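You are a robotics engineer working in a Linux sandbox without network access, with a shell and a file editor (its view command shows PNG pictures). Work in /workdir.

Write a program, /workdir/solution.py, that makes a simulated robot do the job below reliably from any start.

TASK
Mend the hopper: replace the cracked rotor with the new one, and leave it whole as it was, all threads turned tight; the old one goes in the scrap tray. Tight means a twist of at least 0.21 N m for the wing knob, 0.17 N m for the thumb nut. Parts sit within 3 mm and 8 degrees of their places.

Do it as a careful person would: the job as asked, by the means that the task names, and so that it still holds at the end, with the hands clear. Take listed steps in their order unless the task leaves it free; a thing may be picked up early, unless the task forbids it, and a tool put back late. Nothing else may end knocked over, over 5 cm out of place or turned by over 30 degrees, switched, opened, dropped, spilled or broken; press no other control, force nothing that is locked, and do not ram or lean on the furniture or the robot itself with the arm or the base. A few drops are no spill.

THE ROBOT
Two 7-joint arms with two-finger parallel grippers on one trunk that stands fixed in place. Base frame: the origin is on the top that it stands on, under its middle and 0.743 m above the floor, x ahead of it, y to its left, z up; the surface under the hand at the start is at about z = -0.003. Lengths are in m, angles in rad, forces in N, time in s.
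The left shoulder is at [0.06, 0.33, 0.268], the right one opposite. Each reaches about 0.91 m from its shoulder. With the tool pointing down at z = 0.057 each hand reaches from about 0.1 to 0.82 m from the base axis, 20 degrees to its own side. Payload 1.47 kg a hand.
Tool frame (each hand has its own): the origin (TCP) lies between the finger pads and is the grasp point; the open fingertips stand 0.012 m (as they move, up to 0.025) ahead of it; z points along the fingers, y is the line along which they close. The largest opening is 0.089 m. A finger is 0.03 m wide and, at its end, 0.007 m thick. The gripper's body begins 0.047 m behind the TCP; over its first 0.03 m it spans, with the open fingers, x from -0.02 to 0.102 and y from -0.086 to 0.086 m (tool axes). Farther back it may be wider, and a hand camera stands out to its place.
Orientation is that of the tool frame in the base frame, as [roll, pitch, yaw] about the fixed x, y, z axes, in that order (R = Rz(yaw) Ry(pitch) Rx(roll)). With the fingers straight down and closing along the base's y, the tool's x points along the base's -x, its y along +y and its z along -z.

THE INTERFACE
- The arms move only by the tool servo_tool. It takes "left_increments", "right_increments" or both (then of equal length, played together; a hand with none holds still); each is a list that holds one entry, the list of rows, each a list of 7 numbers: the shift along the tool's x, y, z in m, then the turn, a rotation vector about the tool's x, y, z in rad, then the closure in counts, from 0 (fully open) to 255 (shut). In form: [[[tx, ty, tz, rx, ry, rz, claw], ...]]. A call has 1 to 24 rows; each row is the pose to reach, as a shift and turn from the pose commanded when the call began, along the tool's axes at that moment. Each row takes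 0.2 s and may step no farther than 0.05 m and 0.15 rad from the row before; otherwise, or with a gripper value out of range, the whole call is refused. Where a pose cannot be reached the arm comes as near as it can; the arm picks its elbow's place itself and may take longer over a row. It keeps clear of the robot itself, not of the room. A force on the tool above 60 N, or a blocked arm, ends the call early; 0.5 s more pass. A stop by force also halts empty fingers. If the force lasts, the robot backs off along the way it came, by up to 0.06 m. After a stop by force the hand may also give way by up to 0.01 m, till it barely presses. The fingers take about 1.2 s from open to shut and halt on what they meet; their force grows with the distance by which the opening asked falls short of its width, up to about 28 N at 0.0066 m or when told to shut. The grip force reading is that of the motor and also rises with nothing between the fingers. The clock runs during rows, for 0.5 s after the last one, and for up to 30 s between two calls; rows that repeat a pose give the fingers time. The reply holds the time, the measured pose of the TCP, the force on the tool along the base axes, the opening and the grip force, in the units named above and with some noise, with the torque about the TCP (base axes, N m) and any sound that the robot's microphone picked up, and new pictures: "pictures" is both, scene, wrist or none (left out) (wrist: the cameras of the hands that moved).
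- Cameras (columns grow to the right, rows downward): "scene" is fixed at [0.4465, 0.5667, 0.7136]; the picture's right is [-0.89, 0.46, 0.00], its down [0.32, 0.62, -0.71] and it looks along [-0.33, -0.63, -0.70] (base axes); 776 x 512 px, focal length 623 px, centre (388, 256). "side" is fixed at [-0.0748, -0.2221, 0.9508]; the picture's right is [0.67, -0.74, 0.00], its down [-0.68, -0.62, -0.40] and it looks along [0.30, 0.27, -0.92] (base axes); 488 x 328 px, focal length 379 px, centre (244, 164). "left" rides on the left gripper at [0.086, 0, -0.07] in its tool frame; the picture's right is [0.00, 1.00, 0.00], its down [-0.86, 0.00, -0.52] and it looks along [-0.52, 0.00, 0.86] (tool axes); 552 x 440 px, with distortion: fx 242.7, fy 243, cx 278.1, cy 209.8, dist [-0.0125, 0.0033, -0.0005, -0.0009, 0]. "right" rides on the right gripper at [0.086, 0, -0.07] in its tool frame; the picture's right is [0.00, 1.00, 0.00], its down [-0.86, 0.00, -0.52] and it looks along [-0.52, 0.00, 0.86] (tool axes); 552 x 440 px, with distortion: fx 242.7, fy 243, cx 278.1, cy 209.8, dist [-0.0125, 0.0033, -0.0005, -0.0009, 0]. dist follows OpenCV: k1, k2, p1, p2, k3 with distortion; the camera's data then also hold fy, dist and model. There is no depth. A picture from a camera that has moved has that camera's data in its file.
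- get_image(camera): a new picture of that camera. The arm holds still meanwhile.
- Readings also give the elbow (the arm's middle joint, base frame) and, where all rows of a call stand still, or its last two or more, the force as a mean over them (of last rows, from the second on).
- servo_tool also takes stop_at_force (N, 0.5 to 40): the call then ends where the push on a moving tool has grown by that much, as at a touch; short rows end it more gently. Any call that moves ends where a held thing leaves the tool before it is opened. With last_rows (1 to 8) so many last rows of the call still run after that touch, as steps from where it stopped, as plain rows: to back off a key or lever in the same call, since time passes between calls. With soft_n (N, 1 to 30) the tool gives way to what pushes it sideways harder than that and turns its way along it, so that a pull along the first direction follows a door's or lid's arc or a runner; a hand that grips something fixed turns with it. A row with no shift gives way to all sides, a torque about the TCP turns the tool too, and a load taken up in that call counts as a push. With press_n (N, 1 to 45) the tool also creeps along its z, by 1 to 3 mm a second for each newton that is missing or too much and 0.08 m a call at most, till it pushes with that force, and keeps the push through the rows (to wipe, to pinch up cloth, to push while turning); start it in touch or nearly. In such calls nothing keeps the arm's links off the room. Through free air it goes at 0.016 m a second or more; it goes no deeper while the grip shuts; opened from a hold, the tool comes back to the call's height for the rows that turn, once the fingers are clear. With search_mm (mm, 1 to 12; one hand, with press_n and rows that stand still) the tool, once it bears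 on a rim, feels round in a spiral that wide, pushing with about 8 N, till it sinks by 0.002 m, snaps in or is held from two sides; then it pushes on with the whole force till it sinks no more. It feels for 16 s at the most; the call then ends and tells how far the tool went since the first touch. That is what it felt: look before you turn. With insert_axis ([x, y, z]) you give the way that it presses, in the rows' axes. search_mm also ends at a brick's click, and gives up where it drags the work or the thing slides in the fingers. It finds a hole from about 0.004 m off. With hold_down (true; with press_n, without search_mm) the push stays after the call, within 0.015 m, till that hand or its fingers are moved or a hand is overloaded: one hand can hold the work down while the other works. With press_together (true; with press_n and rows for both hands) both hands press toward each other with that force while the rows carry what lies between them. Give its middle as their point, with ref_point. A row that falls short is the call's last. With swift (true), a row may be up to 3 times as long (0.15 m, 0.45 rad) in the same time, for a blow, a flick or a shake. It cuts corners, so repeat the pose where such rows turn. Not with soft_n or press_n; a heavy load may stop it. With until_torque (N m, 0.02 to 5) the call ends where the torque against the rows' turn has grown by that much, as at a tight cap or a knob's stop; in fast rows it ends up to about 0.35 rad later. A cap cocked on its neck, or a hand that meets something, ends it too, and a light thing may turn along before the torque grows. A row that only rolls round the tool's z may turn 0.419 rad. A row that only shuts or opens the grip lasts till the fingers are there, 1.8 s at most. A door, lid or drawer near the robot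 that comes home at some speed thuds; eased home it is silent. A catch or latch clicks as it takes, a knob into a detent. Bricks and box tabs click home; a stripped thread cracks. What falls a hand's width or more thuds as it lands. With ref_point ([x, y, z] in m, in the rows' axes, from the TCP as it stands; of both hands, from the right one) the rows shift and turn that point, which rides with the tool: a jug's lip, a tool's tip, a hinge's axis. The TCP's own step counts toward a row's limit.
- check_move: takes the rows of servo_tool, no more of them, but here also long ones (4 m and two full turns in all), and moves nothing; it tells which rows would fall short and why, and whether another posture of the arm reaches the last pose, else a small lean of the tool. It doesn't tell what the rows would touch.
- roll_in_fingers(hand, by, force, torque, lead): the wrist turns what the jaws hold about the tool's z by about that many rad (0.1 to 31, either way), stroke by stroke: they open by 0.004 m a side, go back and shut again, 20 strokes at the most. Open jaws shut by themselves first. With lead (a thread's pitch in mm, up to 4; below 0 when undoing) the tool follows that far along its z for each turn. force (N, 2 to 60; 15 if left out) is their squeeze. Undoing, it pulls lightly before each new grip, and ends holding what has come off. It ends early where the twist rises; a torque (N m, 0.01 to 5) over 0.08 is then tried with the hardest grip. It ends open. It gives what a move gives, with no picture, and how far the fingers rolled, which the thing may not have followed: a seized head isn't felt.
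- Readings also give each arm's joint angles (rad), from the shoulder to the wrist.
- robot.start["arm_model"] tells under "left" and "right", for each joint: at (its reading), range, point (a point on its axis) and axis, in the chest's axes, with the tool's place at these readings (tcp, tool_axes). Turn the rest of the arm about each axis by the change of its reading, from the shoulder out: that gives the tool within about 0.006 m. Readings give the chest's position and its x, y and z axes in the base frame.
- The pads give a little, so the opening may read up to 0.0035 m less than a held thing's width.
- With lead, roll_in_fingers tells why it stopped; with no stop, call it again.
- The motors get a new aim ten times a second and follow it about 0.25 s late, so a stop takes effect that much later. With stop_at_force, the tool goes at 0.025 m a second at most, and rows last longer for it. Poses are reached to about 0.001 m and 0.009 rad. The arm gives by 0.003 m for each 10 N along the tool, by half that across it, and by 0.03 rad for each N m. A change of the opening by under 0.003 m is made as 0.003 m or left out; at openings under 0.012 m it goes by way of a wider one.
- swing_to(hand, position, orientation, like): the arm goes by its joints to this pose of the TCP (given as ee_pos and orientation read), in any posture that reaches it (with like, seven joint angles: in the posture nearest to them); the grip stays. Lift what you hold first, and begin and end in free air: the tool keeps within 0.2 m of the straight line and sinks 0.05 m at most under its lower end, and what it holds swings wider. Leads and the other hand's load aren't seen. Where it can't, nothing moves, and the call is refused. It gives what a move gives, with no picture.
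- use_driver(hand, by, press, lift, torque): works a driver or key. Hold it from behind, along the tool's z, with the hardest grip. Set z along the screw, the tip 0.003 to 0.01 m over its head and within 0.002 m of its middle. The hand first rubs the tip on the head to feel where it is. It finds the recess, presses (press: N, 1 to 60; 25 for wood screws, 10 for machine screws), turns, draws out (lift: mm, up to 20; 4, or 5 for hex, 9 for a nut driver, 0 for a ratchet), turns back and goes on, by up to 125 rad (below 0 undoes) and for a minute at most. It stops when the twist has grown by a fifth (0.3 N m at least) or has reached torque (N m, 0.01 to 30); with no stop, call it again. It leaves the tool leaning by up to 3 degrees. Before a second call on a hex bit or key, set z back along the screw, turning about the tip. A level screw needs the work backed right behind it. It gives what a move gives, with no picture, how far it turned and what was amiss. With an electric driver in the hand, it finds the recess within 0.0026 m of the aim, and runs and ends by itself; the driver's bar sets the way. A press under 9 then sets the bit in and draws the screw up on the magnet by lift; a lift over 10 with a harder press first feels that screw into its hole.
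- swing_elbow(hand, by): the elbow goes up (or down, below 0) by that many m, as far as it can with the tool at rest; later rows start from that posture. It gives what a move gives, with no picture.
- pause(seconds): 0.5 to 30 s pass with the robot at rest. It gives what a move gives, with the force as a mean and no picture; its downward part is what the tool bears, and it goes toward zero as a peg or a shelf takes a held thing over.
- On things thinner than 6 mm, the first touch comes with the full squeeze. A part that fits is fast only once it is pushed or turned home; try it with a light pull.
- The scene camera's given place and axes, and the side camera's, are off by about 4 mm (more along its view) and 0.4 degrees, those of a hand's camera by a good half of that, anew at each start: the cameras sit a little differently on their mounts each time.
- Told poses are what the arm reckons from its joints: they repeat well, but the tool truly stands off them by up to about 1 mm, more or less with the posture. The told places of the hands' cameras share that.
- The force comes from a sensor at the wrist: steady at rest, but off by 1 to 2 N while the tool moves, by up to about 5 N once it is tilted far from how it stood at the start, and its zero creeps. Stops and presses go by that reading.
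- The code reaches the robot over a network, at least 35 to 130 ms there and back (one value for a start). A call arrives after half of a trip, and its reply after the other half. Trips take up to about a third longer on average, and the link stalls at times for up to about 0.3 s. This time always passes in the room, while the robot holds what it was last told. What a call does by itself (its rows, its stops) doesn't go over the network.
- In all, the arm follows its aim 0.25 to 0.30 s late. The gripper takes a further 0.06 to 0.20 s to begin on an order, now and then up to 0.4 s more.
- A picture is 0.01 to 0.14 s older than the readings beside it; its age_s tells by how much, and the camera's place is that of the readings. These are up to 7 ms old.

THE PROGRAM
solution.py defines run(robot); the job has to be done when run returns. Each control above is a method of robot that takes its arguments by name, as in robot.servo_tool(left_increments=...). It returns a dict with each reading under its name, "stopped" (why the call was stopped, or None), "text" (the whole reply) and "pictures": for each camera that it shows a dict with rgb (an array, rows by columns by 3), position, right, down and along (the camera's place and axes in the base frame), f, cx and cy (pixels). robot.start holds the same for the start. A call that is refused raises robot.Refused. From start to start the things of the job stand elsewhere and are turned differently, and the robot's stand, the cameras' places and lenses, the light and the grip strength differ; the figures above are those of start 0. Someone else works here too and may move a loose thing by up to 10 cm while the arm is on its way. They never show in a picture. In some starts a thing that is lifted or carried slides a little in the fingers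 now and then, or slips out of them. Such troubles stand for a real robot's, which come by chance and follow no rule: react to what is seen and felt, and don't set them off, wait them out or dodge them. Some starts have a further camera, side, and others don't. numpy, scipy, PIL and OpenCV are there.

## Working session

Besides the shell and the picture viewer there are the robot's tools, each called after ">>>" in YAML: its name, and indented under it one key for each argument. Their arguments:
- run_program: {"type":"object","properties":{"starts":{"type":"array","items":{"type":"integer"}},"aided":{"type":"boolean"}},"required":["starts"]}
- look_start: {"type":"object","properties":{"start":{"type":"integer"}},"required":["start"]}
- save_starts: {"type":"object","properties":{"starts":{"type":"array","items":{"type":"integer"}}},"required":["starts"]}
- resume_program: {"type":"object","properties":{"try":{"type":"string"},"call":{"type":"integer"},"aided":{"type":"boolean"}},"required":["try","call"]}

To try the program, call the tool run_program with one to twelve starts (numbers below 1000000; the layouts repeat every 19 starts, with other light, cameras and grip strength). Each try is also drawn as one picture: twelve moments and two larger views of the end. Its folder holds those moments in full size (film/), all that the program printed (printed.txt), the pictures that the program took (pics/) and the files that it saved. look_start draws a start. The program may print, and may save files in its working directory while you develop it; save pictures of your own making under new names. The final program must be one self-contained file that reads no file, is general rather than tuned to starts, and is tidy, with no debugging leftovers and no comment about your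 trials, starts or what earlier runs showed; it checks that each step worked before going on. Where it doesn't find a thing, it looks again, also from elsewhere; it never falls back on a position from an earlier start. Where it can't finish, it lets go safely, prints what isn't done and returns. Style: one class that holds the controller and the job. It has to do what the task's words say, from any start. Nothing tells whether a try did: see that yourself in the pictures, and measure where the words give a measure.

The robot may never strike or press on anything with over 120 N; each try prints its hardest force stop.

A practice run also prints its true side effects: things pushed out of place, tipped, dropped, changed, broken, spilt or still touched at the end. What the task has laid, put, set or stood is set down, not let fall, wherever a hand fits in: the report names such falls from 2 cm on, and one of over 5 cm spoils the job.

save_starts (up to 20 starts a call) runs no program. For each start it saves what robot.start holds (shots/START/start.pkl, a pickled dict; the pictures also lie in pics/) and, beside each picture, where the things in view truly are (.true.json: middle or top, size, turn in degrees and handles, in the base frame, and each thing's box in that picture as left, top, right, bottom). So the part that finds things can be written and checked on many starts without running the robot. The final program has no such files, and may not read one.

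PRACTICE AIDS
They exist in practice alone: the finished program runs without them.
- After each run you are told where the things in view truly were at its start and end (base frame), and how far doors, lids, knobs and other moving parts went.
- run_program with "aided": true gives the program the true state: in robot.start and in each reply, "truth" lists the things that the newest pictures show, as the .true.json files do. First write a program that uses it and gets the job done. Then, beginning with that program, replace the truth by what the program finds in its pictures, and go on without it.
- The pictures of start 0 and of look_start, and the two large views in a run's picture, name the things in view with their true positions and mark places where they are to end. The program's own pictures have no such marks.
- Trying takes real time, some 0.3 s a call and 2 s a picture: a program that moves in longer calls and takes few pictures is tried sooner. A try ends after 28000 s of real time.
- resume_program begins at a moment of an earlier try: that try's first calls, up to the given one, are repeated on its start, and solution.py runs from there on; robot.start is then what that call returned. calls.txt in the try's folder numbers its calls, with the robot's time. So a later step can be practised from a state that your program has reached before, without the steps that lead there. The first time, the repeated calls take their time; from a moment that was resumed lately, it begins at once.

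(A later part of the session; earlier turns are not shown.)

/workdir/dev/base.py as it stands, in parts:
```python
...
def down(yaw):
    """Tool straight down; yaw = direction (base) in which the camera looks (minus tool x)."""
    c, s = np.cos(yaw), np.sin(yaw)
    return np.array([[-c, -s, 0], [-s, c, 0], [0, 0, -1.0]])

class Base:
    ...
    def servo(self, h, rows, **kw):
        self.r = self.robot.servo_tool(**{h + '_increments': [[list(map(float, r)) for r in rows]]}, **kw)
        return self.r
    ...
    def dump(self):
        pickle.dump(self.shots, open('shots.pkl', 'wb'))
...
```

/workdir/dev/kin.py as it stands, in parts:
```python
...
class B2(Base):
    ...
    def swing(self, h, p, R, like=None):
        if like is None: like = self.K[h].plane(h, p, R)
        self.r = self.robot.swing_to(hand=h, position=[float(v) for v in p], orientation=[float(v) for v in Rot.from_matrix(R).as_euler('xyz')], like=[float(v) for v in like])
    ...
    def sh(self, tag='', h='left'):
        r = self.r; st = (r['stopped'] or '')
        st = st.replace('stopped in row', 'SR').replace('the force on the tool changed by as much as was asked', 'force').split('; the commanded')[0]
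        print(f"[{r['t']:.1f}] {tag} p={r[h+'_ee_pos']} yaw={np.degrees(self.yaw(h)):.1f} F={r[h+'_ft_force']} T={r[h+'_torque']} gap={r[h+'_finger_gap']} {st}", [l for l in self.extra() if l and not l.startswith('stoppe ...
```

View /tmp/m4.png

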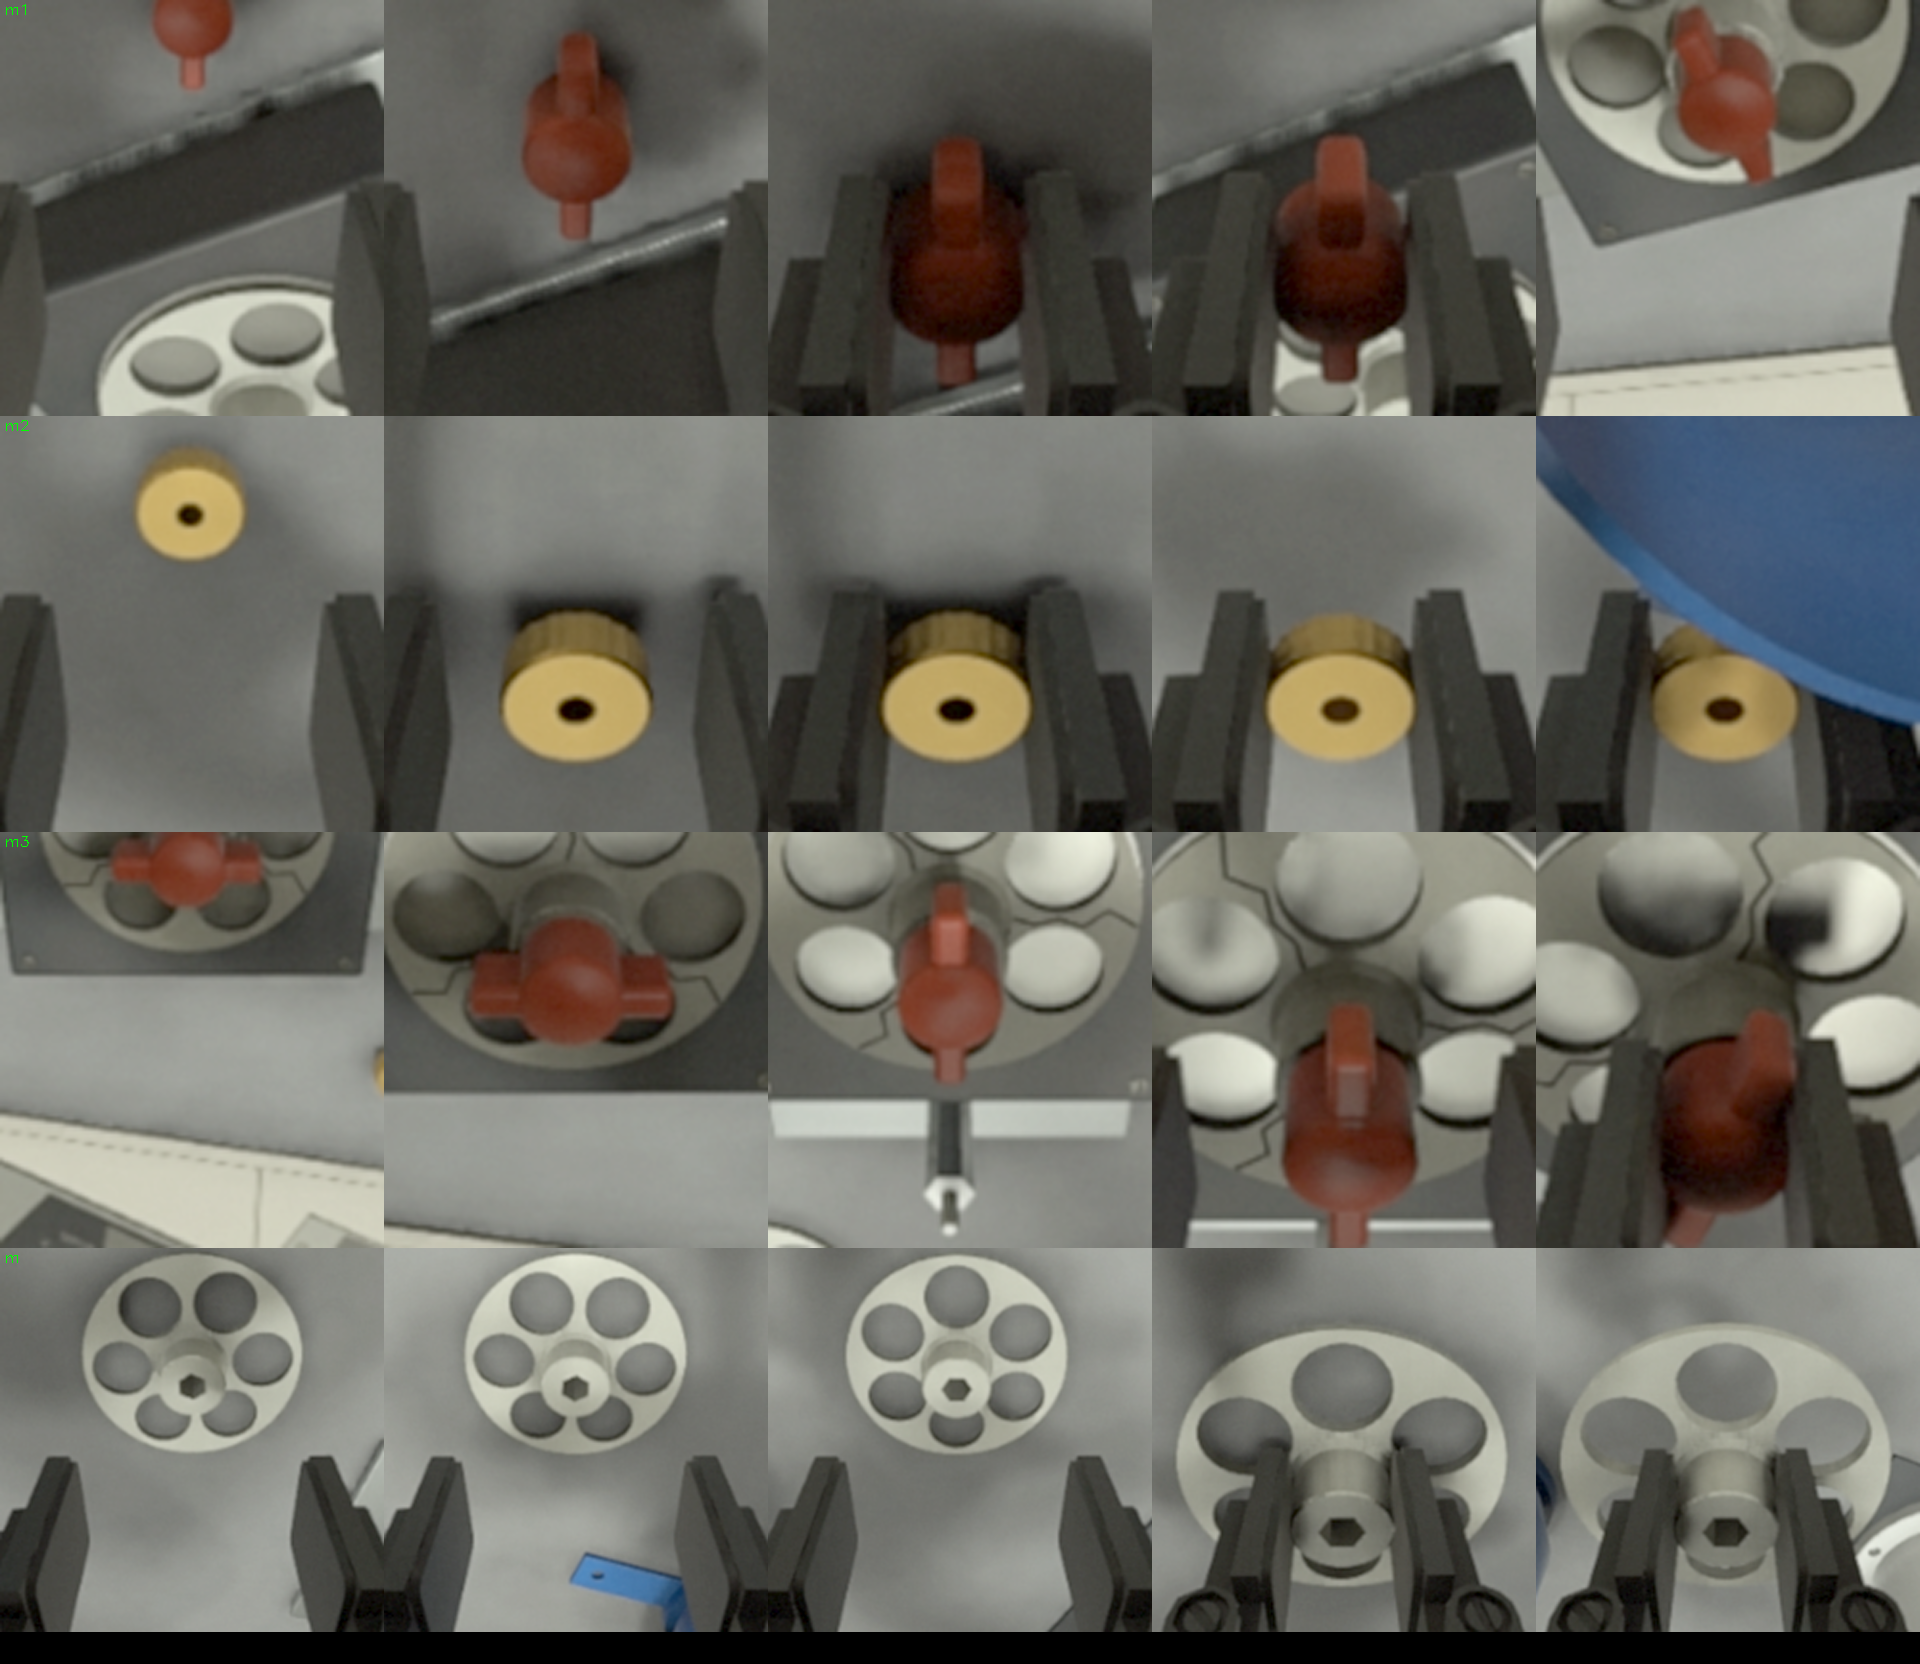

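```bash
cd /workdir; cat > dev/e18.py <<'E'
def run(robot):
    b = B2(robot); h = 'left'
    b.servo('left', [[0, 0, -0.04 * i, 0, 0, 0, 0] for i in (1, 2)]); b.servo('right', [[0, 0, -0.04 * i, 0, 0, 0, 0] for i in (1, 2)])
    b.swing('right', [0.34, -0.34, 0.55], down(np.pi)); b.sh('park', 'right')
    TT = {}
    def snap(tag):
        b.r = robot.pause(seconds=0.5); p = b.snap(h, tag)
        for t in p['read'].get('truth', []):
            if 'centre' in t: TT[t['name']] = t
    for p in ([0.40, 0.30, 0.34], [0.40, -0.02, 0.34], [0.25, -0.02, 0.30], [0.25, 0.18, 0.30]):
        b.swing(h, p, down(np.pi)); b.sh(); snap('survey')
    c = np.array(TT['hopper base']['centre'][:2]); Y = np.arctan2(0.33 - c[1], 0.06 - c[0])
    for dy, z in ((-1.6, 0.2), (0, 0.18), (1.6, 0.2), (0.8, 0.24)):
        try: b.swing(h, [*c, z], down(Y + dy)); b.sh(); snap('calib')
        except Exception as e: print('no', e)
    b.dump()
E
cat dev/base.py dev/kin.py dev/e18.py > solution.py
```

```text
(no output)
```

>>> run_program:
  starts: [0,1,2,3,4,5,6,7,8,9,10,11]
  aided: true

```text
start 0: the program ran to its end; ended at 36 s after 27 calls; force stops 0; side effects: none; picture: runs/021_start0/film.png
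truly, at the start (base frame, m): hopper base middle [0.211, 0.012, 0.038], turned -83.0 degrees; rotor middle [0.268, 0.227, 0.009], turned -66.0 degrees; hopper bowl middle [0.211, 0.012, 0.082], turned -83.0 degrees; wing knob middle [0.211, 0.012, 0.079], turned -83.0 degrees; thumb nut middle [0.2, 0.106, 0.057], turned -83.0 degrees; thumb nut middle [0.222, -0.083, 0.057], turned -83.0 degrees; cracked rotor middle [0.211, 0.012, 0.058], turned -83.0 degrees; scrap tray top [0.242, -0.232, 0.001], turned -91.0 degrees; leaflet middle [0.48, -0.043, 0.135], turned -94.0 degrees; scrap tray middle [0.242, -0.232, 0.009], turned -91.0 degrees
truly, at the end (base frame, m): hopper base middle [0.211, 0.012, 0.038], turned -83.0 degrees; rotor middle [0.268, 0.227, 0.009], turned -66.0 degrees; hopper bowl middle [0.211, 0.012, 0.082], turned -83.0 degrees; wing knob middle [0.211, 0.012, 0.079], turned -83.0 degrees; thumb nut middle [0.2, 0.106, 0.057], turned -83.0 degrees; thumb nut middle [0.222, -0.083, 0.057], turned -83.0 degrees; cracked rotor middle [0.211, 0.012, 0.058], turned -83.0 degrees; scrap tray top [0.242, -0.232, 0.001], turned -91.0 degrees; leaflet middle [0.48, -0.043, 0.135], turned -94.0 degrees; scrap tray middle [0.242, -0.232, 0.009], turned -91.0 degrees
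[5.6] park p=[0.3396, -0.3405, 0.5498] yaw=-179.9 F=[0.1, 0.3, -0.1] T=[-0.04, 0.02, 0.0] gap=0.0887  []
[9.4]  p=[0.3997, 0.3, 0.3395] yaw=-179.8 F=[0.0, 0.2, 0.1] T=[-0.02, 0.0, 0.0] gap=0.0887  []
[13.1]  p=[0.4012, -0.0184, 0.3406] yaw=-179.8 F=[-0.1, 0.0, 0.1] T=[0.01, -0.02, 0.0] gap=0.0887  []
[16.4]  p=[0.2504, -0.0202, 0.3002] yaw=-179.9 F=[0.2, 0.2, -0.1] T=[-0.02, 0.02, 0.0] gap=0.0887  []
[19.1]  p=[0.2506, 0.1802, 0.2997] yaw=-179.8 F=[0.1, 0.0, 0.2] T=[0.0, 0.01, -0.01] gap=0.0887  []
[23.7]  p=[0.2112, 0.0117, 0.2005] yaw=23.7 F=[0.0, 0.1, 0.1] T=[-0.02, 0.0, -0.01] gap=0.0887  []
[27.7]  p=[0.2112, 0.012, 0.1799] yaw=115.3 F=[0.1, 0.1, 0.0] T=[-0.01, 0.01, 0.0] gap=0.0887  []
[31.7]  p=[0.2116, 0.0114, 0.2006] yaw=-152.9 F=[-0.2, 0.0, 0.1] T=[0.0, -0.03, -0.01] gap=0.0887  []
[34.7]  p=[0.2119, 0.0121, 0.2402] yaw=161.3 F=[0.1, -0.3, -0.1] T=[0.05, 0.01, -0.01] gap=0.0887  []

start 1: the program ran to its end; ended at 34 s after 27 calls; force stops 0; side effects: none; picture: runs/021_start1/film.png
truly, at the start (base frame, m): hopper base middle [0.275, 0.08, 0.037], turned -73.0 degrees; rotor middle [0.398, 0.37, 0.004], turned -47.0 degrees; hopper bowl middle [0.275, 0.08, 0.086], turned -73.0 degrees; wing knob middle [0.275, 0.08, 0.083], turned -73.0 degrees; thumb nut middle [0.244, 0.182, 0.059], turned -73.0 degrees; thumb nut middle [0.306, -0.022, 0.059], turned -73.0 degrees; cracked rotor middle [0.275, 0.08, 0.059], turned -73.0 degrees; scrap tray top [0.311, -0.233, -0.005], turned -92.0 degrees; leaflet middle [0.607, 0.023, 0.128], turned -95.0 degrees; scrap tray middle [0.311, -0.233, 0.003], turned -92.0 degrees; insulating tape middle [0.631, -0.422, 0.001], turned 88.0 degrees
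truly, at the end (base frame, m): hopper base middle [0.275, 0.08, 0.037], turned -73.0 degrees; rotor middle [0.398, 0.37, 0.004], turned -47.0 degrees; hopper bowl middle [0.275, 0.08, 0.086], turned -73.0 degrees; wing knob middle [0.275, 0.08, 0.083], turned -73.0 degrees; thumb nut middle [0.244, 0.182, 0.059], turned -73.0 degrees; thumb nut middle [0.306, -0.022, 0.059], turned -73.0 degrees; cracked rotor middle [0.275, 0.08, 0.059], turned -73.0 degrees; scrap tray top [0.311, -0.233, -0.005], turned -92.0 degrees; leaflet middle [0.607, 0.023, 0.128], turned -95.0 degrees; scrap tray middle [0.311, -0.233, 0.003], turned -92.0 degrees
[5.7] park p=[0.3398, -0.3394, 0.5499] yaw=179.9 F=[0.0, 0.1, 0.3] T=[-0.03, 0.01, 0.0] gap=0.0888  []
[9.5]  p=[0.3993, 0.3003, 0.3396] yaw=179.9 F=[-0.1, -0.1, 0.1] T=[0.02, -0.02, 0.0] gap=0.0888  []
[12.3]  p=[0.399, -0.0203, 0.3398] yaw=-180.0 F=[-0.3, 0.4, -0.4] T=[-0.05, -0.04, 0.0] gap=0.0888  []
[14.8]  p=[0.2501, -0.02, 0.3001] yaw=-179.9 F=[0.0, 0.1, -0.3] T=[-0.01, 0.0, 0.0] gap=0.0888  []
[18.1]  p=[0.2504, 0.1794, 0.3] yaw=-179.9 F=[-0.1, 0.1, -0.3] T=[-0.01, -0.02, -0.01] gap=0.0888  []
[23.2]  p=[0.2748, 0.0802, 0.1999] yaw=39.1 F=[-0.3, 0.1, -0.3] T=[-0.02, -0.04, 0.0] gap=0.0888  []
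[26.9]  p=[0.2753, 0.0802, 0.1799] yaw=130.8 F=[-0.1, -0.1, -0.2] T=[0.02, -0.02, -0.01] gap=0.0888  []
[30.5]  p=[0.2752, 0.0801, 0.2002] yaw=-137.8 F=[-0.3, 0.0, -0.1] T=[-0.01, -0.05, 0.0] gap=0.0888  []
[33.4]  p=[0.2748, 0.0798, 0.2407] yaw=176.4 F=[-0.1, 0.1, -0.1] T=[-0.01, -0.03, -0.01] gap=0.0888  []

start 2: the program ran to its end; ended at 35 s after 27 calls; force stops 0; side effects: none; picture: runs/021_start2/film.png
truly, at the start (base frame, m): hopper base middle [0.221, 0.111, 0.031], turned -47.0 degrees; rotor middle [0.263, 0.337, 0.002], turned -115.0 degrees; hopper bowl middle [0.221, 0.111, 0.075], turned -47.0 degrees; wing knob middle [0.221, 0.111, 0.073], turned -47.0 degrees; thumb nut middle [0.157, 0.18, 0.051], turned -47.0 degrees; thumb nut middle [0.286, 0.042, 0.051], turned -47.0 degrees; cracked rotor middle [0.221, 0.111, 0.051], turned -47.0 degrees; scrap tray top [0.313, -0.144, -0.005], turned -84.0 degrees; leaflet middle [0.557, 0.119, 0.118], turned -95.0 degrees; scrap tray middle [0.313, -0.144, 0.002], turned -84.0 degrees; oil can middle [0.571, 0.679, 0.088], turned -64.0 degrees; insulating tape middle [0.655, -0.288, 0.001], turned -84.0 degrees
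truly, at the end (base frame, m): hopper base middle [0.221, 0.111, 0.031], turned -47.0 degrees; rotor middle [0.263, 0.337, 0.002], turned -115.0 degrees; hopper bowl middle [0.221, 0.111, 0.075], turned -47.0 degrees; wing knob middle [0.221, 0.111, 0.073], turned -47.0 degrees; thumb nut middle [0.157, 0.18, 0.051], turned -47.0 degrees; thumb nut middle [0.286, 0.042, 0.051], turned -47.0 degrees; cracked rotor middle [0.221, 0.111, 0.051], turned -47.0 degrees; scrap tray top [0.313, -0.144, -0.005], turned -84.0 degrees; scrap tray middle [0.313, -0.144, 0.002], turned -84.0 degrees; leaflet middle [0.557, 0.119, 0.118], turned -95.0 degrees
[5.5] park p=[0.3397, -0.3396, 0.5501] yaw=179.9 F=[-0.5, -0.5, 0.1] T=[0.06, -0.09, -0.01] gap=0.0888  []
[9.5]  p=[0.4002, 0.2997, 0.3393] yaw=179.7 F=[-0.1, 0.2, 0.0] T=[-0.03, -0.02, 0.0] gap=0.0888  []
[13.0]  p=[0.4006, -0.0181, 0.3406] yaw=-179.8 F=[0.4, 0.0, 0.2] T=[0.01, 0.05, 0.01] gap=0.0888  []
[16.2]  p=[0.2499, -0.0198, 0.3001] yaw=-179.9 F=[0.2, -0.3, 0.1] T=[0.05, 0.03, 0.0] gap=0.0888  []
[18.9]  p=[0.2499, 0.1806, 0.2996] yaw=-179.9 F=[0.1, -0.1, 0.1] T=[0.02, 0.01, 0.0] gap=0.0888  []
[23.4]  p=[0.2203, 0.1108, 0.1996] yaw=34.4 F=[0.2, -0.3, 0.0] T=[0.04, 0.03, 0.0] gap=0.0888  []
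[27.1]  p=[0.2206, 0.1111, 0.1801] yaw=126.1 F=[0.0, 0.3, 0.0] T=[-0.04, 0.0, 0.0] gap=0.0888  []
[30.9]  p=[0.221, 0.1111, 0.2004] yaw=-141.8 F=[0.2, -0.1, -0.3] T=[0.01, 0.03, 0.01] gap=0.0888  []
[33.7]  p=[0.2209, 0.1107, 0.24] yaw=172.1 F=[0.1, -0.2, 0.6] T=[0.03, 0.01, 0.0] gap=0.0888  []

start 3: the program ran to its end; ended at 37 s after 27 calls; force stops 0; side effects: none; picture: runs/021_start3/film.png
truly, at the start (base frame, m): hopper base middle [0.3, 0.184, 0.043], turned -69.0 degrees; rotor middle [0.249, 0.423, 0.011], turned 151.0 degrees; hopper bowl middle [0.3, 0.184, 0.09], turned -69.0 degrees; wing knob middle [0.3, 0.184, 0.088], turned -69.0 degrees; thumb nut middle [0.263, 0.28, 0.064], turned -69.0 degrees; thumb nut middle [0.337, 0.088, 0.064], turned -69.0 degrees; cracked rotor middle [0.3, 0.184, 0.064], turned -69.0 degrees; scrap tray top [0.309, -0.187, 0.003], turned -91.0 degrees; leaflet middle [0.596, 0.004, 0.129], turned -94.0 degrees; oil can middle [0.671, 0.595, 0.097], turned -71.0 degrees; scrap tray middle [0.309, -0.187, 0.011], turned -91.0 degrees
truly, at the end (base frame, m): hopper base middle [0.3, 0.184, 0.043], turned -69.0 degrees; rotor middle [0.249, 0.423, 0.011], turned 151.0 degrees; hopper bowl middle [0.3, 0.184, 0.09], turned -69.0 degrees; wing knob middle [0.3, 0.184, 0.088], turned -69.0 degrees; thumb nut middle [0.263, 0.28, 0.064], turned -69.0 degrees; thumb nut middle [0.337, 0.088, 0.064], turned -69.0 degrees; cracked rotor middle [0.3, 0.184, 0.064], turned -69.0 degrees; scrap tray top [0.309, -0.187, 0.003], turned -91.0 degrees; leaflet middle [0.596, 0.004, 0.129], turned -94.0 degrees; scrap tray middle [0.309, -0.187, 0.011], turned -91.0 degrees
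[5.8] park p=[0.3396, -0.3404, 0.5503] yaw=179.7 F=[0.1, -0.1, 0.3] T=[0.02, 0.02, 0.0] gap=0.0887  []
[9.4]  p=[0.4001, 0.2998, 0.34] yaw=179.9 F=[0.1, 0.2, 0.4] T=[-0.04, 0.02, 0.0] gap=0.0887  []
[13.1]  p=[0.4003, -0.0191, 0.3407] yaw=-179.9 F=[0.4, 0.2, 0.2] T=[-0.04, 0.06, 0.0] gap=0.0887  []
[15.7]  p=[0.25, -0.019, 0.3004] yaw=-179.9 F=[0.1, 0.2, 0.1] T=[-0.03, 0.02, 0.0] gap=0.0887  []
[19.2]  p=[0.2496, 0.1793, 0.2997] yaw=-179.9 F=[0.1, 0.1, 0.1] T=[-0.03, 0.01, 0.0] gap=0.0887  []
[23.8]  p=[0.3001, 0.1841, 0.2002] yaw=56.9 F=[-0.3, 0.1, 0.4] T=[-0.02, -0.03, 0.0] gap=0.0887  []
[27.7]  p=[0.3003, 0.1832, 0.18] yaw=148.8 F=[0.3, -0.2, 0.0] T=[0.02, 0.05, 0.0] gap=0.0887  []
[32.4]  p=[0.2999, 0.1842, 0.1994] yaw=-119.7 F=[-0.1, 0.0, -0.1] T=[-0.01, -0.01, 0.0] gap=0.0887  []
[35.4]  p=[0.3003, 0.1839, 0.24] yaw=-165.4 F=[-0.2, 0.0, -0.2] T=[-0.01, -0.02, 0.0] gap=0.0887  []

start 4: the program ran to its end; ended at 34 s after 27 calls; force stops 0; side effects: none; picture: runs/021_start4/film.png
truly, at the start (base frame, m): hopper base middle [0.229, 0.064, 0.038], turned -147.0 degrees; rotor middle [0.332, 0.302, 0.006], turned 177.0 degrees; hopper bowl middle [0.229, 0.064, 0.086], turned -147.0 degrees; wing knob middle [0.229, 0.064, 0.083], turned -147.0 degrees; thumb nut middle [0.316, 0.121, 0.059], turned -147.0 degrees; thumb nut middle [0.141, 0.008, 0.059], turned -147.0 degrees; cracked rotor middle [0.229, 0.064, 0.06], turned -147.0 degrees; scrap tray top [0.314, -0.238, -0.003], turned -87.0 degrees; leaflet middle [0.557, -0.035, 0.127], turned -81.0 degrees; scrap tray middle [0.314, -0.238, 0.004], turned -87.0 degrees; oil can middle [0.621, 0.568, 0.09], turned -67.0 degrees
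truly, at the end (base frame, m): hopper base middle [0.229, 0.064, 0.038], turned -147.0 degrees; rotor middle [0.332, 0.302, 0.006], turned 177.0 degrees; hopper bowl middle [0.229, 0.064, 0.086], turned -147.0 degrees; wing knob middle [0.229, 0.064, 0.083], turned -147.0 degrees; thumb nut middle [0.316, 0.121, 0.059], turned -147.0 degrees; thumb nut middle [0.141, 0.008, 0.059], turned -147.0 degrees; cracked rotor middle [0.229, 0.064, 0.06], turned -147.0 degrees; scrap tray top [0.314, -0.238, -0.003], turned -87.0 degrees; leaflet middle [0.557, -0.035, 0.127], turned -81.0 degrees; scrap tray middle [0.314, -0.238, 0.004], turned -87.0 degrees
[5.5] park p=[0.3397, -0.3402, 0.55] yaw=-180.0 F=[-0.2, 0.0, -0.1] T=[0.01, -0.02, 0.0] gap=0.0887  []
[9.2]  p=[0.4004, 0.2999, 0.3397] yaw=-180.0 F=[0.1, -0.2, 0.1] T=[0.03, 0.0, 0.01] gap=0.0887  []
[11.9]  p=[0.3994, -0.021, 0.3401] yaw=179.8 F=[-0.1, 0.2, 0.2] T=[-0.04, -0.02, 0.01] gap=0.0887  []
[15.1]  p=[0.2503, -0.0205, 0.3008] yaw=179.9 F=[0.0, -0.1, -0.4] T=[0.02, 0.0, 0.01] gap=0.0887  []
[17.7]  p=[0.2506, 0.1804, 0.3001] yaw=179.9 F=[0.4, 0.0, -0.1] T=[-0.01, 0.05, 0.0] gap=0.0887  []
[22.1]  p=[0.2301, 0.0639, 0.1996] yaw=30.8 F=[0.1, 0.1, -0.2] T=[-0.01, 0.02, 0.0] gap=0.0887  []
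[25.8]  p=[0.2298, 0.0638, 0.1795] yaw=122.3 F=[0.1, -0.3, 0.1] T=[0.04, 0.01, 0.01] gap=0.0887  []
[30.3]  p=[0.2287, 0.064, 0.1997] yaw=-146.1 F=[0.0, -0.2, 0.2] T=[0.02, 0.0, 0.0] gap=0.0887  []
[33.2]  p=[0.2284, 0.0636, 0.2395] yaw=168.3 F=[-0.4, -0.2, -0.2] T=[0.03, -0.05, 0.01] gap=0.0887  []

start 5: the program ran to its end; ended at 36 s after 27 calls; force stops 0; side effects: none; picture: runs/021_start5/film.png
truly, at the start (base frame, m): hopper base middle [0.247, 0.118, 0.044], turned -61.0 degrees; rotor middle [0.201, 0.422, 0.011], turned -170.0 degrees; hopper bowl middle [0.247, 0.118, 0.093], turned -61.0 degrees; wing knob middle [0.247, 0.118, 0.091], turned -61.0 degrees; thumb nut middle [0.195, 0.212, 0.066], turned -61.0 degrees; thumb nut middle [0.3, 0.025, 0.066], turned -61.0 degrees; cracked rotor middle [0.247, 0.118, 0.066], turned -61.0 degrees; scrap tray top [0.304, -0.167, 0.002], turned -90.0 degrees; leaflet middle [0.554, 0.247, 0.137], turned -76.0 degrees; scrap tray middle [0.304, -0.167, 0.009], turned -90.0 degrees; oil can middle [0.643, 0.626, 0.092], turned -70.0 degrees
truly, at the end (base frame, m): hopper base middle [0.247, 0.118, 0.044], turned -61.0 degrees; rotor middle [0.201, 0.422, 0.011], turned -170.0 degrees; hopper bowl middle [0.247, 0.118, 0.093], turned -61.0 degrees; wing knob middle [0.247, 0.118, 0.091], turned -61.0 degrees; thumb nut middle [0.195, 0.212, 0.066], turned -61.0 degrees; thumb nut middle [0.3, 0.025, 0.066], turned -61.0 degrees; cracked rotor middle [0.247, 0.118, 0.066], turned -61.0 degrees; scrap tray top [0.304, -0.167, 0.002], turned -90.0 degrees; leaflet middle [0.554, 0.247, 0.137], turned -76.0 degrees; scrap tray middle [0.304, -0.167, 0.009], turned -90.0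 degrees
[5.7] park p=[0.3401, -0.3399, 0.55] yaw=179.9 F=[-0.1, 0.0, -0.2] T=[0.01, -0.02, 0.01] gap=0.0888  []
[9.4]  p=[0.4005, 0.2999, 0.3399] yaw=179.9 F=[0.2, 0.0, 0.0] T=[-0.01, 0.04, 0.01] gap=0.0888  []
[13.0]  p=[0.4009, -0.0191, 0.3397] yaw=-180.0 F=[0.1, 0.2, -0.1] T=[-0.04, 0.01, 0.0] gap=0.0888  []
[16.3]  p=[0.2505, -0.0202, 0.2999] yaw=179.9 F=[0.0, 0.0, 0.0] T=[-0.01, 0.01, 0.0] gap=0.0888  []
[18.9]  p=[0.2505, 0.1801, 0.2998] yaw=-180.0 F=[0.2, 0.2, 0.2] T=[-0.03, 0.04, 0.01] gap=0.0888  []
[23.4]  p=[0.2475, 0.1172, 0.2003] yaw=39.7 F=[0.3, -0.2, 0.1] T=[0.03, 0.05, 0.01] gap=0.0888  []
[27.1]  p=[0.2477, 0.118, 0.18] yaw=131.7 F=[0.3, 0.1, 0.1] T=[-0.02, 0.06, 0.01] gap=0.0888  []
[31.7]  p=[0.2464, 0.1178, 0.2001] yaw=-137.2 F=[0.1, 0.2, -0.2] T=[-0.03, 0.02, 0.0] gap=0.0888  []
[34.5]  p=[0.247, 0.1183, 0.2404] yaw=177.2 F=[0.0, 0.1, 0.0] T=[-0.02, 0.0, 0.0] gap=0.0888  []

start 6: the program ran to its end; ended at 35 s after 27 calls; force stops 0; side effects: none; picture: runs/021_start6/film.png
truly, at the start (base frame, m): hopper base middle [0.241, -0.004, 0.036], turned -44.0 degrees; rotor middle [0.313, 0.232, 0.004], turned -169.0 degrees; hopper bowl middle [0.241, -0.004, 0.084], turned -44.0 degrees; wing knob middle [0.241, -0.004, 0.081], turned -44.0 degrees; thumb nut middle [0.168, 0.069, 0.057], turned -44.0 degrees; thumb nut middle [0.315, -0.076, 0.057], turned -44.0 degrees; cracked rotor middle [0.241, -0.004, 0.058], turned -44.0 degrees; scrap tray top [0.325, -0.227, -0.004], turned -90.0 degrees; leaflet middle [0.56, 0.177, 0.134], turned -108.0 degrees; scrap tray middle [0.325, -0.227, 0.003], turned -90.0 degrees
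truly, at the end (base frame, m): hopper base middle [0.241, -0.004, 0.036], turned -44.0 degrees; rotor middle [0.313, 0.232, 0.004], turned -169.0 degrees; hopper bowl middle [0.241, -0.004, 0.084], turned -44.0 degrees; wing knob middle [0.241, -0.004, 0.081], turned -44.0 degrees; thumb nut middle [0.168, 0.069, 0.057], turned -44.0 degrees; thumb nut middle [0.315, -0.076, 0.057], turned -44.0 degrees; cracked rotor middle [0.241, -0.004, 0.058], turned -44.0 degrees; scrap tray top [0.325, -0.227, -0.004], turned -90.0 degrees; scrap tray middle [0.325, -0.227, 0.003], turned -90.0 degrees; leaflet middle [0.56, 0.177, 0.134], turned -108.0 degrees
[5.5] park p=[0.3395, -0.3394, 0.5497] yaw=-179.8 F=[0.1, 0.3, 0.1] T=[-0.04, 0.01, -0.01] gap=0.0887  []
[9.3]  p=[0.4001, 0.2999, 0.3398] yaw=-179.8 F=[0.1, -0.1, 0.1] T=[0.02, 0.01, 0.0] gap=0.0887  []
[12.8]  p=[0.4013, -0.0184, 0.3406] yaw=-180.0 F=[0.0, -0.1, 0.2] T=[0.02, -0.01, 0.0] gap=0.0887  []
[16.1]  p=[0.2502, -0.0202, 0.3002] yaw=-180.0 F=[0.0, 0.1, 0.0] T=[-0.02, 0.0, 0.0] gap=0.0887  []
[18.6]  p=[0.2504, 0.1804, 0.3003] yaw=-180.0 F=[-0.1, 0.1, 0.0] T=[-0.01, -0.04, 0.0] gap=0.0887  []
[23.1]  p=[0.2412, -0.0035, 0.2001] yaw=26.7 F=[-0.2, 0.4, 0.0] T=[-0.06, -0.04, 0.0] gap=0.0887  []
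[26.8]  p=[0.2415, -0.0042, 0.18] yaw=118.7 F=[0.1, 0.3, 0.1] T=[-0.05, 0.01, 0.0] gap=0.0887  []
[30.5]  p=[0.2411, -0.0044, 0.2001] yaw=-149.7 F=[-0.1, 0.3, -0.1] T=[-0.04, -0.03, -0.01] gap=0.0887  []
[33.4]  p=[0.241, -0.0043, 0.2404] yaw=164.3 F=[0.0, 0.0, -0.1] T=[0.0, -0.01, -0.01] gap=0.0887  []

start 7: the program ran to its end; ended at 34 s after 27 calls; force stops 0; side effects: none; picture: runs/021_start7/film.png
truly, at the start (base frame, m): hopper base middle [0.33, 0.131, 0.037], turned -96.0 degrees; rotor middle [0.178, 0.371, 0.004], turned -68.0 degrees; hopper bowl middle [0.33, 0.131, 0.086], turned -96.0 degrees; wing knob middle [0.33, 0.131, 0.083], turned -96.0 degrees; thumb nut middle [0.342, 0.237, 0.058], turned -96.0 degrees; thumb nut middle [0.318, 0.026, 0.058], turned -96.0 degrees; cracked rotor middle [0.33, 0.131, 0.059], turned -96.0 degrees; scrap tray top [0.341, -0.181, -0.004], turned -83.0 degrees; leaflet middle [0.564, 0.2, 0.123], turned -76.0 degrees; scrap tray middle [0.341, -0.181, 0.003], turned -83.0 degrees; insulating tape middle [0.685, -0.321, 0.001], turned -83.0 degrees
truly, at the end (base frame, m): hopper base middle [0.33, 0.131, 0.037], turned -96.0 degrees; rotor middle [0.178, 0.371, 0.004], turned -68.0 degrees; hopper bowl middle [0.33, 0.131, 0.086], turned -96.0 degrees; wing knob middle [0.33, 0.131, 0.083], turned -96.0 degrees; thumb nut middle [0.342, 0.237, 0.058], turned -96.0 degrees; thumb nut middle [0.318, 0.026, 0.058], turned -96.0 degrees; cracked rotor middle [0.33, 0.131, 0.059], turned -96.0 degrees; scrap tray top [0.341, -0.181, -0.004], turned -83.0 degrees; leaflet middle [0.564, 0.2, 0.123], turned -76.0 degrees; scrap tray middle [0.341, -0.181, 0.003], turned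 -83.0 degrees
[5.8] park p=[0.3399, -0.3405, 0.5501] yaw=-180.0 F=[0.0, 0.0, 0.0] T=[0.01, 0.01, 0.0] gap=0.0888  []
[9.4]  p=[0.4, 0.2997, 0.3396] yaw=-179.9 F=[-0.1, 0.1, 0.0] T=[-0.01, -0.03, 0.0] gap=0.0888  []
[12.2]  p=[0.3987, -0.0214, 0.3398] yaw=-180.0 F=[-0.4, 0.1, -0.6] T=[-0.02, -0.03, 0.01] gap=0.0888  []
[14.9]  p=[0.2492, -0.0197, 0.2998] yaw=-179.9 F=[0.0, 0.0, -0.1] T=[0.0, 0.01, 0.0] gap=0.0888  []
[17.6]  p=[0.2496, 0.1804, 0.3002] yaw=-179.9 F=[-0.2, -0.1, 0.0] T=[0.02, -0.02, 0.0] gap=0.0888  []
[22.1]  p=[0.3298, 0.131, 0.1999] yaw=52.0 F=[-0.1, -0.1, 0.2] T=[0.01, -0.01, 0.0] gap=0.0888  []
[25.9]  p=[0.3301, 0.131, 0.1793] yaw=143.4 F=[0.2, 0.0, 0.0] T=[0.0, 0.03, 0.0] gap=0.0888  []
[29.8]  p=[0.3299, 0.1308, 0.2003] yaw=-124.7 F=[0.1, -0.1, -0.2] T=[0.02, 0.01, -0.01] gap=0.0888  []
[32.7]  p=[0.3302, 0.1308, 0.2403] yaw=-170.6 F=[0.0, 0.0, 0.3] T=[0.0, -0.02, 0.0] gap=0.0888  []

start 8: the program ran to its end; ended at 36 s after 27 calls; force stops 0; side effects: none; picture: runs/021_start8/film.png
truly, at the start (base frame, m): hopper base middle [0.242, -0.015, 0.037], turned -109.0 degrees; rotor middle [0.039, 0.212, 0.006], turned -92.0 degrees; hopper bowl middle [0.242, -0.015, 0.084], turned -109.0 degrees; wing knob middle [0.242, -0.015, 0.082], turned -109.0 degrees; thumb nut middle [0.274, 0.081, 0.058], turned -109.0 degrees; thumb nut middle [0.209, -0.112, 0.058], turned -109.0 degrees; cracked rotor middle [0.242, -0.015, 0.059], turned -109.0 degrees; scrap tray top [0.216, -0.271, -0.003], turned -88.0 degrees; leaflet middle [0.506, 0.031, 0.129], turned -88.0 degrees; scrap tray middle [0.216, -0.271, 0.004], turned -88.0 degrees; insulating tape middle [0.546, -0.442, 0.003], turned -88.0 degrees
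truly, at the end (base frame, m): hopper base middle [0.242, -0.015, 0.037], turned -109.0 degrees; rotor middle [0.039, 0.212, 0.006], turned -92.0 degrees; hopper bowl middle [0.242, -0.015, 0.084], turned -109.0 degrees; wing knob middle [0.242, -0.015, 0.082], turned -109.0 degrees; thumb nut middle [0.274, 0.081, 0.058], turned -109.0 degrees; thumb nut middle [0.209, -0.112, 0.058], turned -109.0 degrees; cracked rotor middle [0.242, -0.015, 0.059], turned -109.0 degrees; scrap tray top [0.216, -0.271, -0.003], turned -88.0 degrees; leaflet middle [0.506, 0.031, 0.129], turned -88.0 degrees; scrap tray middle [0.216, -0.271, 0.004], turned -88.0 degrees
[5.7] park p=[0.34, -0.3404, 0.55] yaw=179.9 F=[0.3, -0.2, -0.2] T=[0.02, 0.03, 0.0] gap=0.0889  []
[9.3]  p=[0.4001, 0.3, 0.3399] yaw=-180.0 F=[-0.3, -0.5, -0.2] T=[0.08, -0.04, -0.01] gap=0.0889  []
[12.8]  p=[0.3999, -0.0196, 0.3404] yaw=179.9 F=[-0.2, 0.0, 0.3] T=[0.0, -0.03, -0.02] gap=0.0889  []
[16.1]  p=[0.2508, -0.0193, 0.3002] yaw=179.9 F=[0.0, 0.0, 0.3] T=[0.0, -0.01, 0.0] gap=0.0889  []
[19.5]  p=[0.2499, 0.1795, 0.2997] yaw=179.9 F=[-0.1, 0.1, 0.2] T=[-0.01, -0.02, -0.01] gap=0.0889  []
[24.7]  p=[0.2425, -0.0145, 0.2004] yaw=26.0 F=[0.2, -0.1, 0.4] T=[0.01, 0.03, -0.01] gap=0.0889  []
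[28.5]  p=[0.2416, -0.0142, 0.1797] yaw=117.9 F=[0.1, 0.2, 0.4] T=[-0.02, 0.02, 0.0] gap=0.0889  []
[32.2]  p=[0.2422, -0.0146, 0.1998] yaw=-150.4 F=[0.3, 0.0, 0.1] T=[0.0, 0.04, -0.01] gap=0.0889  []
[35.1]  p=[0.2423, -0.0151, 0.2402] yaw=163.6 F=[0.2, -0.1, 0.2] T=[0.01, 0.02, 0.0] gap=0.0889  []

start 9: the program ran to its end; ended at 33 s after 27 calls; force stops 0; side effects: none; picture: runs/021_start9/film.png
truly, at the start (base frame, m): hopper base middle [0.178, 0.117, 0.041], turned -106.0 degrees; rotor middle [0.298, 0.368, 0.01], turned 105.0 degrees; hopper bowl middle [0.178, 0.117, 0.088], turned -106.0 degrees; wing knob middle [0.178, 0.117, 0.086], turned -106.0 degrees; thumb nut middle [0.206, 0.215, 0.062], turned -106.0 degrees; thumb nut middle [0.149, 0.019, 0.062], turned -106.0 degrees; cracked rotor middle [0.178, 0.117, 0.063], turned -106.0 degrees; scrap tray top [0.243, -0.182, 0.002], turned -93.0 degrees; leaflet middle [0.557, -0.027, 0.14], turned -95.0 degrees; scrap tray middle [0.243, -0.182, 0.009], turned -93.0 degrees; fifty cent tube middle [0.318, 1.013, 0.057], turned -88.0 degrees
truly, at the end (base frame, m): hopper base middle [0.178, 0.117, 0.041], turned -106.0 degrees; rotor middle [0.298, 0.368, 0.01], turned 105.0 degrees; hopper bowl middle [0.178, 0.117, 0.088], turned -106.0 degrees; wing knob middle [0.178, 0.117, 0.086], turned -106.0 degrees; thumb nut middle [0.206, 0.215, 0.062], turned -106.0 degrees; thumb nut middle [0.149, 0.019, 0.062], turned -106.0 degrees; cracked rotor middle [0.178, 0.117, 0.063], turned -106.0 degrees; scrap tray top [0.243, -0.182, 0.002], turned -93.0 degrees; scrap tray middle [0.243, -0.182, 0.009], turned -93.0 degrees; leaflet middle [0.557, -0.027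, 0.14], turned -95.0 degrees
[5.5] park p=[0.3399, -0.3405, 0.5497] yaw=-179.8 F=[-0.4, -0.1, 0.1] T=[0.02, -0.05, -0.01] gap=0.0888  []
[8.4]  p=[0.3997, 0.2998, 0.34] yaw=-179.9 F=[-0.1, 0.2, -0.2] T=[-0.03, -0.02, 0.0] gap=0.0888  []
[11.9]  p=[0.4002, -0.0189, 0.3398] yaw=-179.9 F=[0.2, 0.1, 0.0] T=[-0.02, 0.03, 0.0] gap=0.0888  []
[15.1]  p=[0.2502, -0.0202, 0.2999] yaw=-180.0 F=[-0.2, -0.1, -0.1] T=[0.02, -0.03, 0.0] gap=0.0888  []
[17.6]  p=[0.2498, 0.1802, 0.2997] yaw=-179.9 F=[-0.4, -0.1, 0.3] T=[0.03, -0.07, 0.0] gap=0.0888  []
[22.1]  p=[0.1779, 0.1173, 0.2001] yaw=27.3 F=[0.0, -0.2, 0.2] T=[0.02, 0.0, 0.01] gap=0.0888  []
[25.8]  p=[0.1781, 0.1172, 0.1803] yaw=118.8 F=[-0.5, -0.3, 0.2] T=[0.05, -0.08, 0.0] gap=0.0888  []
[29.4]  p=[0.1781, 0.1172, 0.2001] yaw=-149.2 F=[-0.3, -0.1, -0.2] T=[0.01, -0.04, 0.0] gap=0.0888  []
[32.2]  p=[0.1779, 0.1166, 0.2401] yaw=164.7 F=[0.1, 0.1, -0.3] T=[-0.02, 0.01, 0.0] gap=0.0888  []

start 10: the program ran to its end; ended at 37 s after 27 calls; force stops 0; side effects: none; picture: runs/021_start10/film.png
truly, at the start (base frame, m): hopper base middle [0.326, 0.049, 0.034], turned -93.0 degrees; rotor middle [0.257, 0.395, 0.004], turned -150.0 degrees; hopper bowl middle [0.326, 0.049, 0.078], turned -93.0 degrees; wing knob middle [0.326, 0.049, 0.076], turned -93.0 degrees; thumb nut middle [0.332, 0.145, 0.053], turned -93.0 degrees; thumb nut middle [0.321, -0.046, 0.053], turned -93.0 degrees; cracked rotor middle [0.326, 0.049, 0.054], turned -93.0 degrees; scrap tray top [0.277, -0.202, -0.003], turned -95.0 degrees; leaflet middle [0.539, -0.031, 0.134], turned -98.0 degrees; scrap tray middle [0.277, -0.202, 0.004], turned -95.0 degrees; insulating tape middle [0.584, -0.412, 0.003], turned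 -95.0 degrees
truly, at the end (base frame, m): hopper base middle [0.326, 0.049, 0.034], turned -93.0 degrees; rotor middle [0.257, 0.395, 0.004], turned -150.0 degrees; hopper bowl middle [0.326, 0.049, 0.078], turned -93.0 degrees; wing knob middle [0.326, 0.049, 0.076], turned -93.0 degrees; thumb nut middle [0.332, 0.145, 0.053], turned -93.0 degrees; thumb nut middle [0.321, -0.046, 0.053], turned -93.0 degrees; cracked rotor middle [0.326, 0.049, 0.054], turned -93.0 degrees; scrap tray top [0.277, -0.202, -0.003], turned -95.0 degrees; leaflet middle [0.539, -0.031, 0.134], turned -98.0 degrees; scrap tray middle [0.277, -0.202, 0.004], turned -95.0 degrees
[5.8] park p=[0.3396, -0.3403, 0.5495] yaw=180.0 F=[0.1, 0.0, 0.0] T=[0.0, 0.0, 0.0] gap=0.089  []
[9.5]  p=[0.3998, 0.2999, 0.3399] yaw=179.8 F=[-0.1, 0.1, -0.1] T=[-0.01, -0.01, 0.01] gap=0.089  []
[13.3]  p=[0.4012, -0.019, 0.3408] yaw=-179.9 F=[-0.2, 0.1, -0.2] T=[-0.03, -0.03, 0.01] gap=0.089  []
[16.8]  p=[0.2511, -0.0201, 0.2998] yaw=-180.0 F=[0.0, 0.3, 0.0] T=[-0.04, 0.0, 0.0] gap=0.089  []
[19.6]  p=[0.2507, 0.1804, 0.3003] yaw=179.9 F=[0.1, 0.4, 0.0] T=[-0.05, 0.01, 0.01] gap=0.089  []
[25.0]  p=[0.3262, 0.0494, 0.1997] yaw=41.9 F=[-0.1, 0.0, -0.2] T=[-0.01, -0.01, 0.01] gap=0.089  []
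[28.9]  p=[0.3262, 0.0495, 0.1796] yaw=133.5 F=[0.0, 0.2, 0.1] T=[-0.03, 0.0, 0.0] gap=0.089  []
[32.8]  p=[0.3254, 0.0492, 0.2] yaw=-134.8 F=[-0.1, 0.3, -0.5] T=[-0.05, -0.01, 0.0] gap=0.089  []
[35.8]  p=[0.3258, 0.0494, 0.2407] yaw=179.2 F=[-0.1, -0.1, -0.2] T=[0.02, -0.02, 0.01] gap=0.089  []

start 11: the program ran to its end; ended at 36 s after 27 calls; force stops 0; side effects: none; picture: runs/021_start11/film.png
truly, at the start (base frame, m): hopper base middle [0.246, 0.14, 0.04], turned -136.0 degrees; rotor middle [0.279, 0.401, 0.011], turned 18.0 degrees; hopper bowl middle [0.246, 0.14, 0.085], turned -136.0 degrees; wing knob middle [0.246, 0.14, 0.083], turned -136.0 degrees; thumb nut middle [0.316, 0.207, 0.06], turned -136.0 degrees; thumb nut middle [0.176, 0.073, 0.06], turned -136.0 degrees; cracked rotor middle [0.246, 0.14, 0.061], turned -136.0 degrees; scrap tray top [0.279, -0.233, 0.003], turned -86.0 degrees; leaflet middle [0.523, 0.123, 0.122], turned -98.0 degrees; scrap tray middle [0.279, -0.233, 0.009], turned -86.0 degrees
truly, at the end (base frame, m): hopper base middle [0.246, 0.14, 0.04], turned -136.0 degrees; rotor middle [0.279, 0.401, 0.011], turned 18.0 degrees; hopper bowl middle [0.246, 0.14, 0.085], turned -136.0 degrees; wing knob middle [0.246, 0.14, 0.083], turned -136.0 degrees; thumb nut middle [0.316, 0.207, 0.06], turned -136.0 degrees; thumb nut middle [0.176, 0.073, 0.06], turned -136.0 degrees; cracked rotor middle [0.246, 0.14, 0.061], turned -136.0 degrees; scrap tray top [0.279, -0.233, 0.003], turned -86.0 degrees; leaflet middle [0.523, 0.123, 0.122], turned -98.0 degrees; scrap tray middle [0.279, -0.233, 0.009], turned -86.0 degrees
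[5.7] park p=[0.3395, -0.3402, 0.5504] yaw=-180.0 F=[0.0, 0.0, 0.0] T=[0.01, -0.01, -0.01] gap=0.0887  ['head pan, tilt: [0.18, 1.112]']
[9.3]  p=[0.3997, 0.3005, 0.34] yaw=-179.8 F=[-0.4, -0.3, 0.2] T=[0.04, -0.05, 0.0] gap=0.0887  ['head pan, tilt: [0.18, 1.112]']
[13.1]  p=[0.4005, -0.0191, 0.3396] yaw=-179.9 F=[-0.4, -0.2, -0.1] T=[0.02, -0.07, 0.01] gap=0.0887  ['head pan, tilt: [0.18, 1.112]']
[16.5]  p=[0.2504, -0.0206, 0.3004] yaw=-179.9 F=[0.0, -0.4, -0.1] T=[0.06, -0.01, 0.01] gap=0.0887  ['head pan, tilt: [0.18, 1.112]']
[19.2]  p=[0.2503, 0.1803, 0.2995] yaw=-179.9 F=[0.1, -0.4, 0.1] T=[0.07, 0.01, 0.0] gap=0.0887  ['head pan, tilt: [0.18, 1.112]']
[23.8]  p=[0.2472, 0.1397, 0.2002] yaw=43.0 F=[0.3, -0.1, -0.1] T=[0.01, 0.05, 0.01] gap=0.0887  ['head pan, tilt: [0.18, 1.112]']
[27.6]  p=[0.2465, 0.1397, 0.1804] yaw=134.6 F=[-0.1, -0.1, 0.1] T=[0.02, 0.0, 0.0] gap=0.0887  ['head pan, tilt: [0.18, 1.112]']
[31.5]  p=[0.2469, 0.1397, 0.1999] yaw=-133.9 F=[0.2, -0.2, 0.1] T=[0.03, 0.03, 0.0] gap=0.0887  ['head pan, tilt: [0.18, 1.112]']
[34.6]  p=[0.2467, 0.1399, 0.2406] yaw=-179.6 F=[-0.3, -0.4, -0.4] T=[0.08, -0.04, 0.0] gap=0.0887  ['head pan, tilt: [0.18, 1.112]']
```

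```bash
cd /workdir; ls -la --time-style=full-iso runs/021* | grep -E 'printed|solution' | awk '{print $7,$9}' | paste - -; grep -hE "^no|SR|stop" runs/021*/printed.txt | cut -c1-200
```

```text
05:54:03.380348962 printed.txt	05:53:28.574058796 solution.py
05:53:46.417937623 printed.txt	05:53:11.906913450 solution.py
05:54:25.237639118 printed.txt	05:53:55.937505275 solution.py
05:54:05.901638412 printed.txt	05:53:32.284767445 solution.py
05:53:45.821637678 printed.txt	05:53:11.908139440 solution.py
05:53:46.985637720 printed.txt	05:53:14.070736601 solution.py
05:54:04.164226855 printed.txt	05:53:30.185571250 solution.py
05:53:46.493637702 printed.txt	05:53:13.557516252 solution.py
05:54:25.129639114 printed.txt	05:53:55.930597176 solution.py
05:54:09.904634873 printed.txt	05:53:37.288537517 solution.py
05:54:27.685639208 printed.txt	05:53:58.461599055 solution.py
05:54:24.945684876 printed.txt	05:53:57.157354463 solution.py
```

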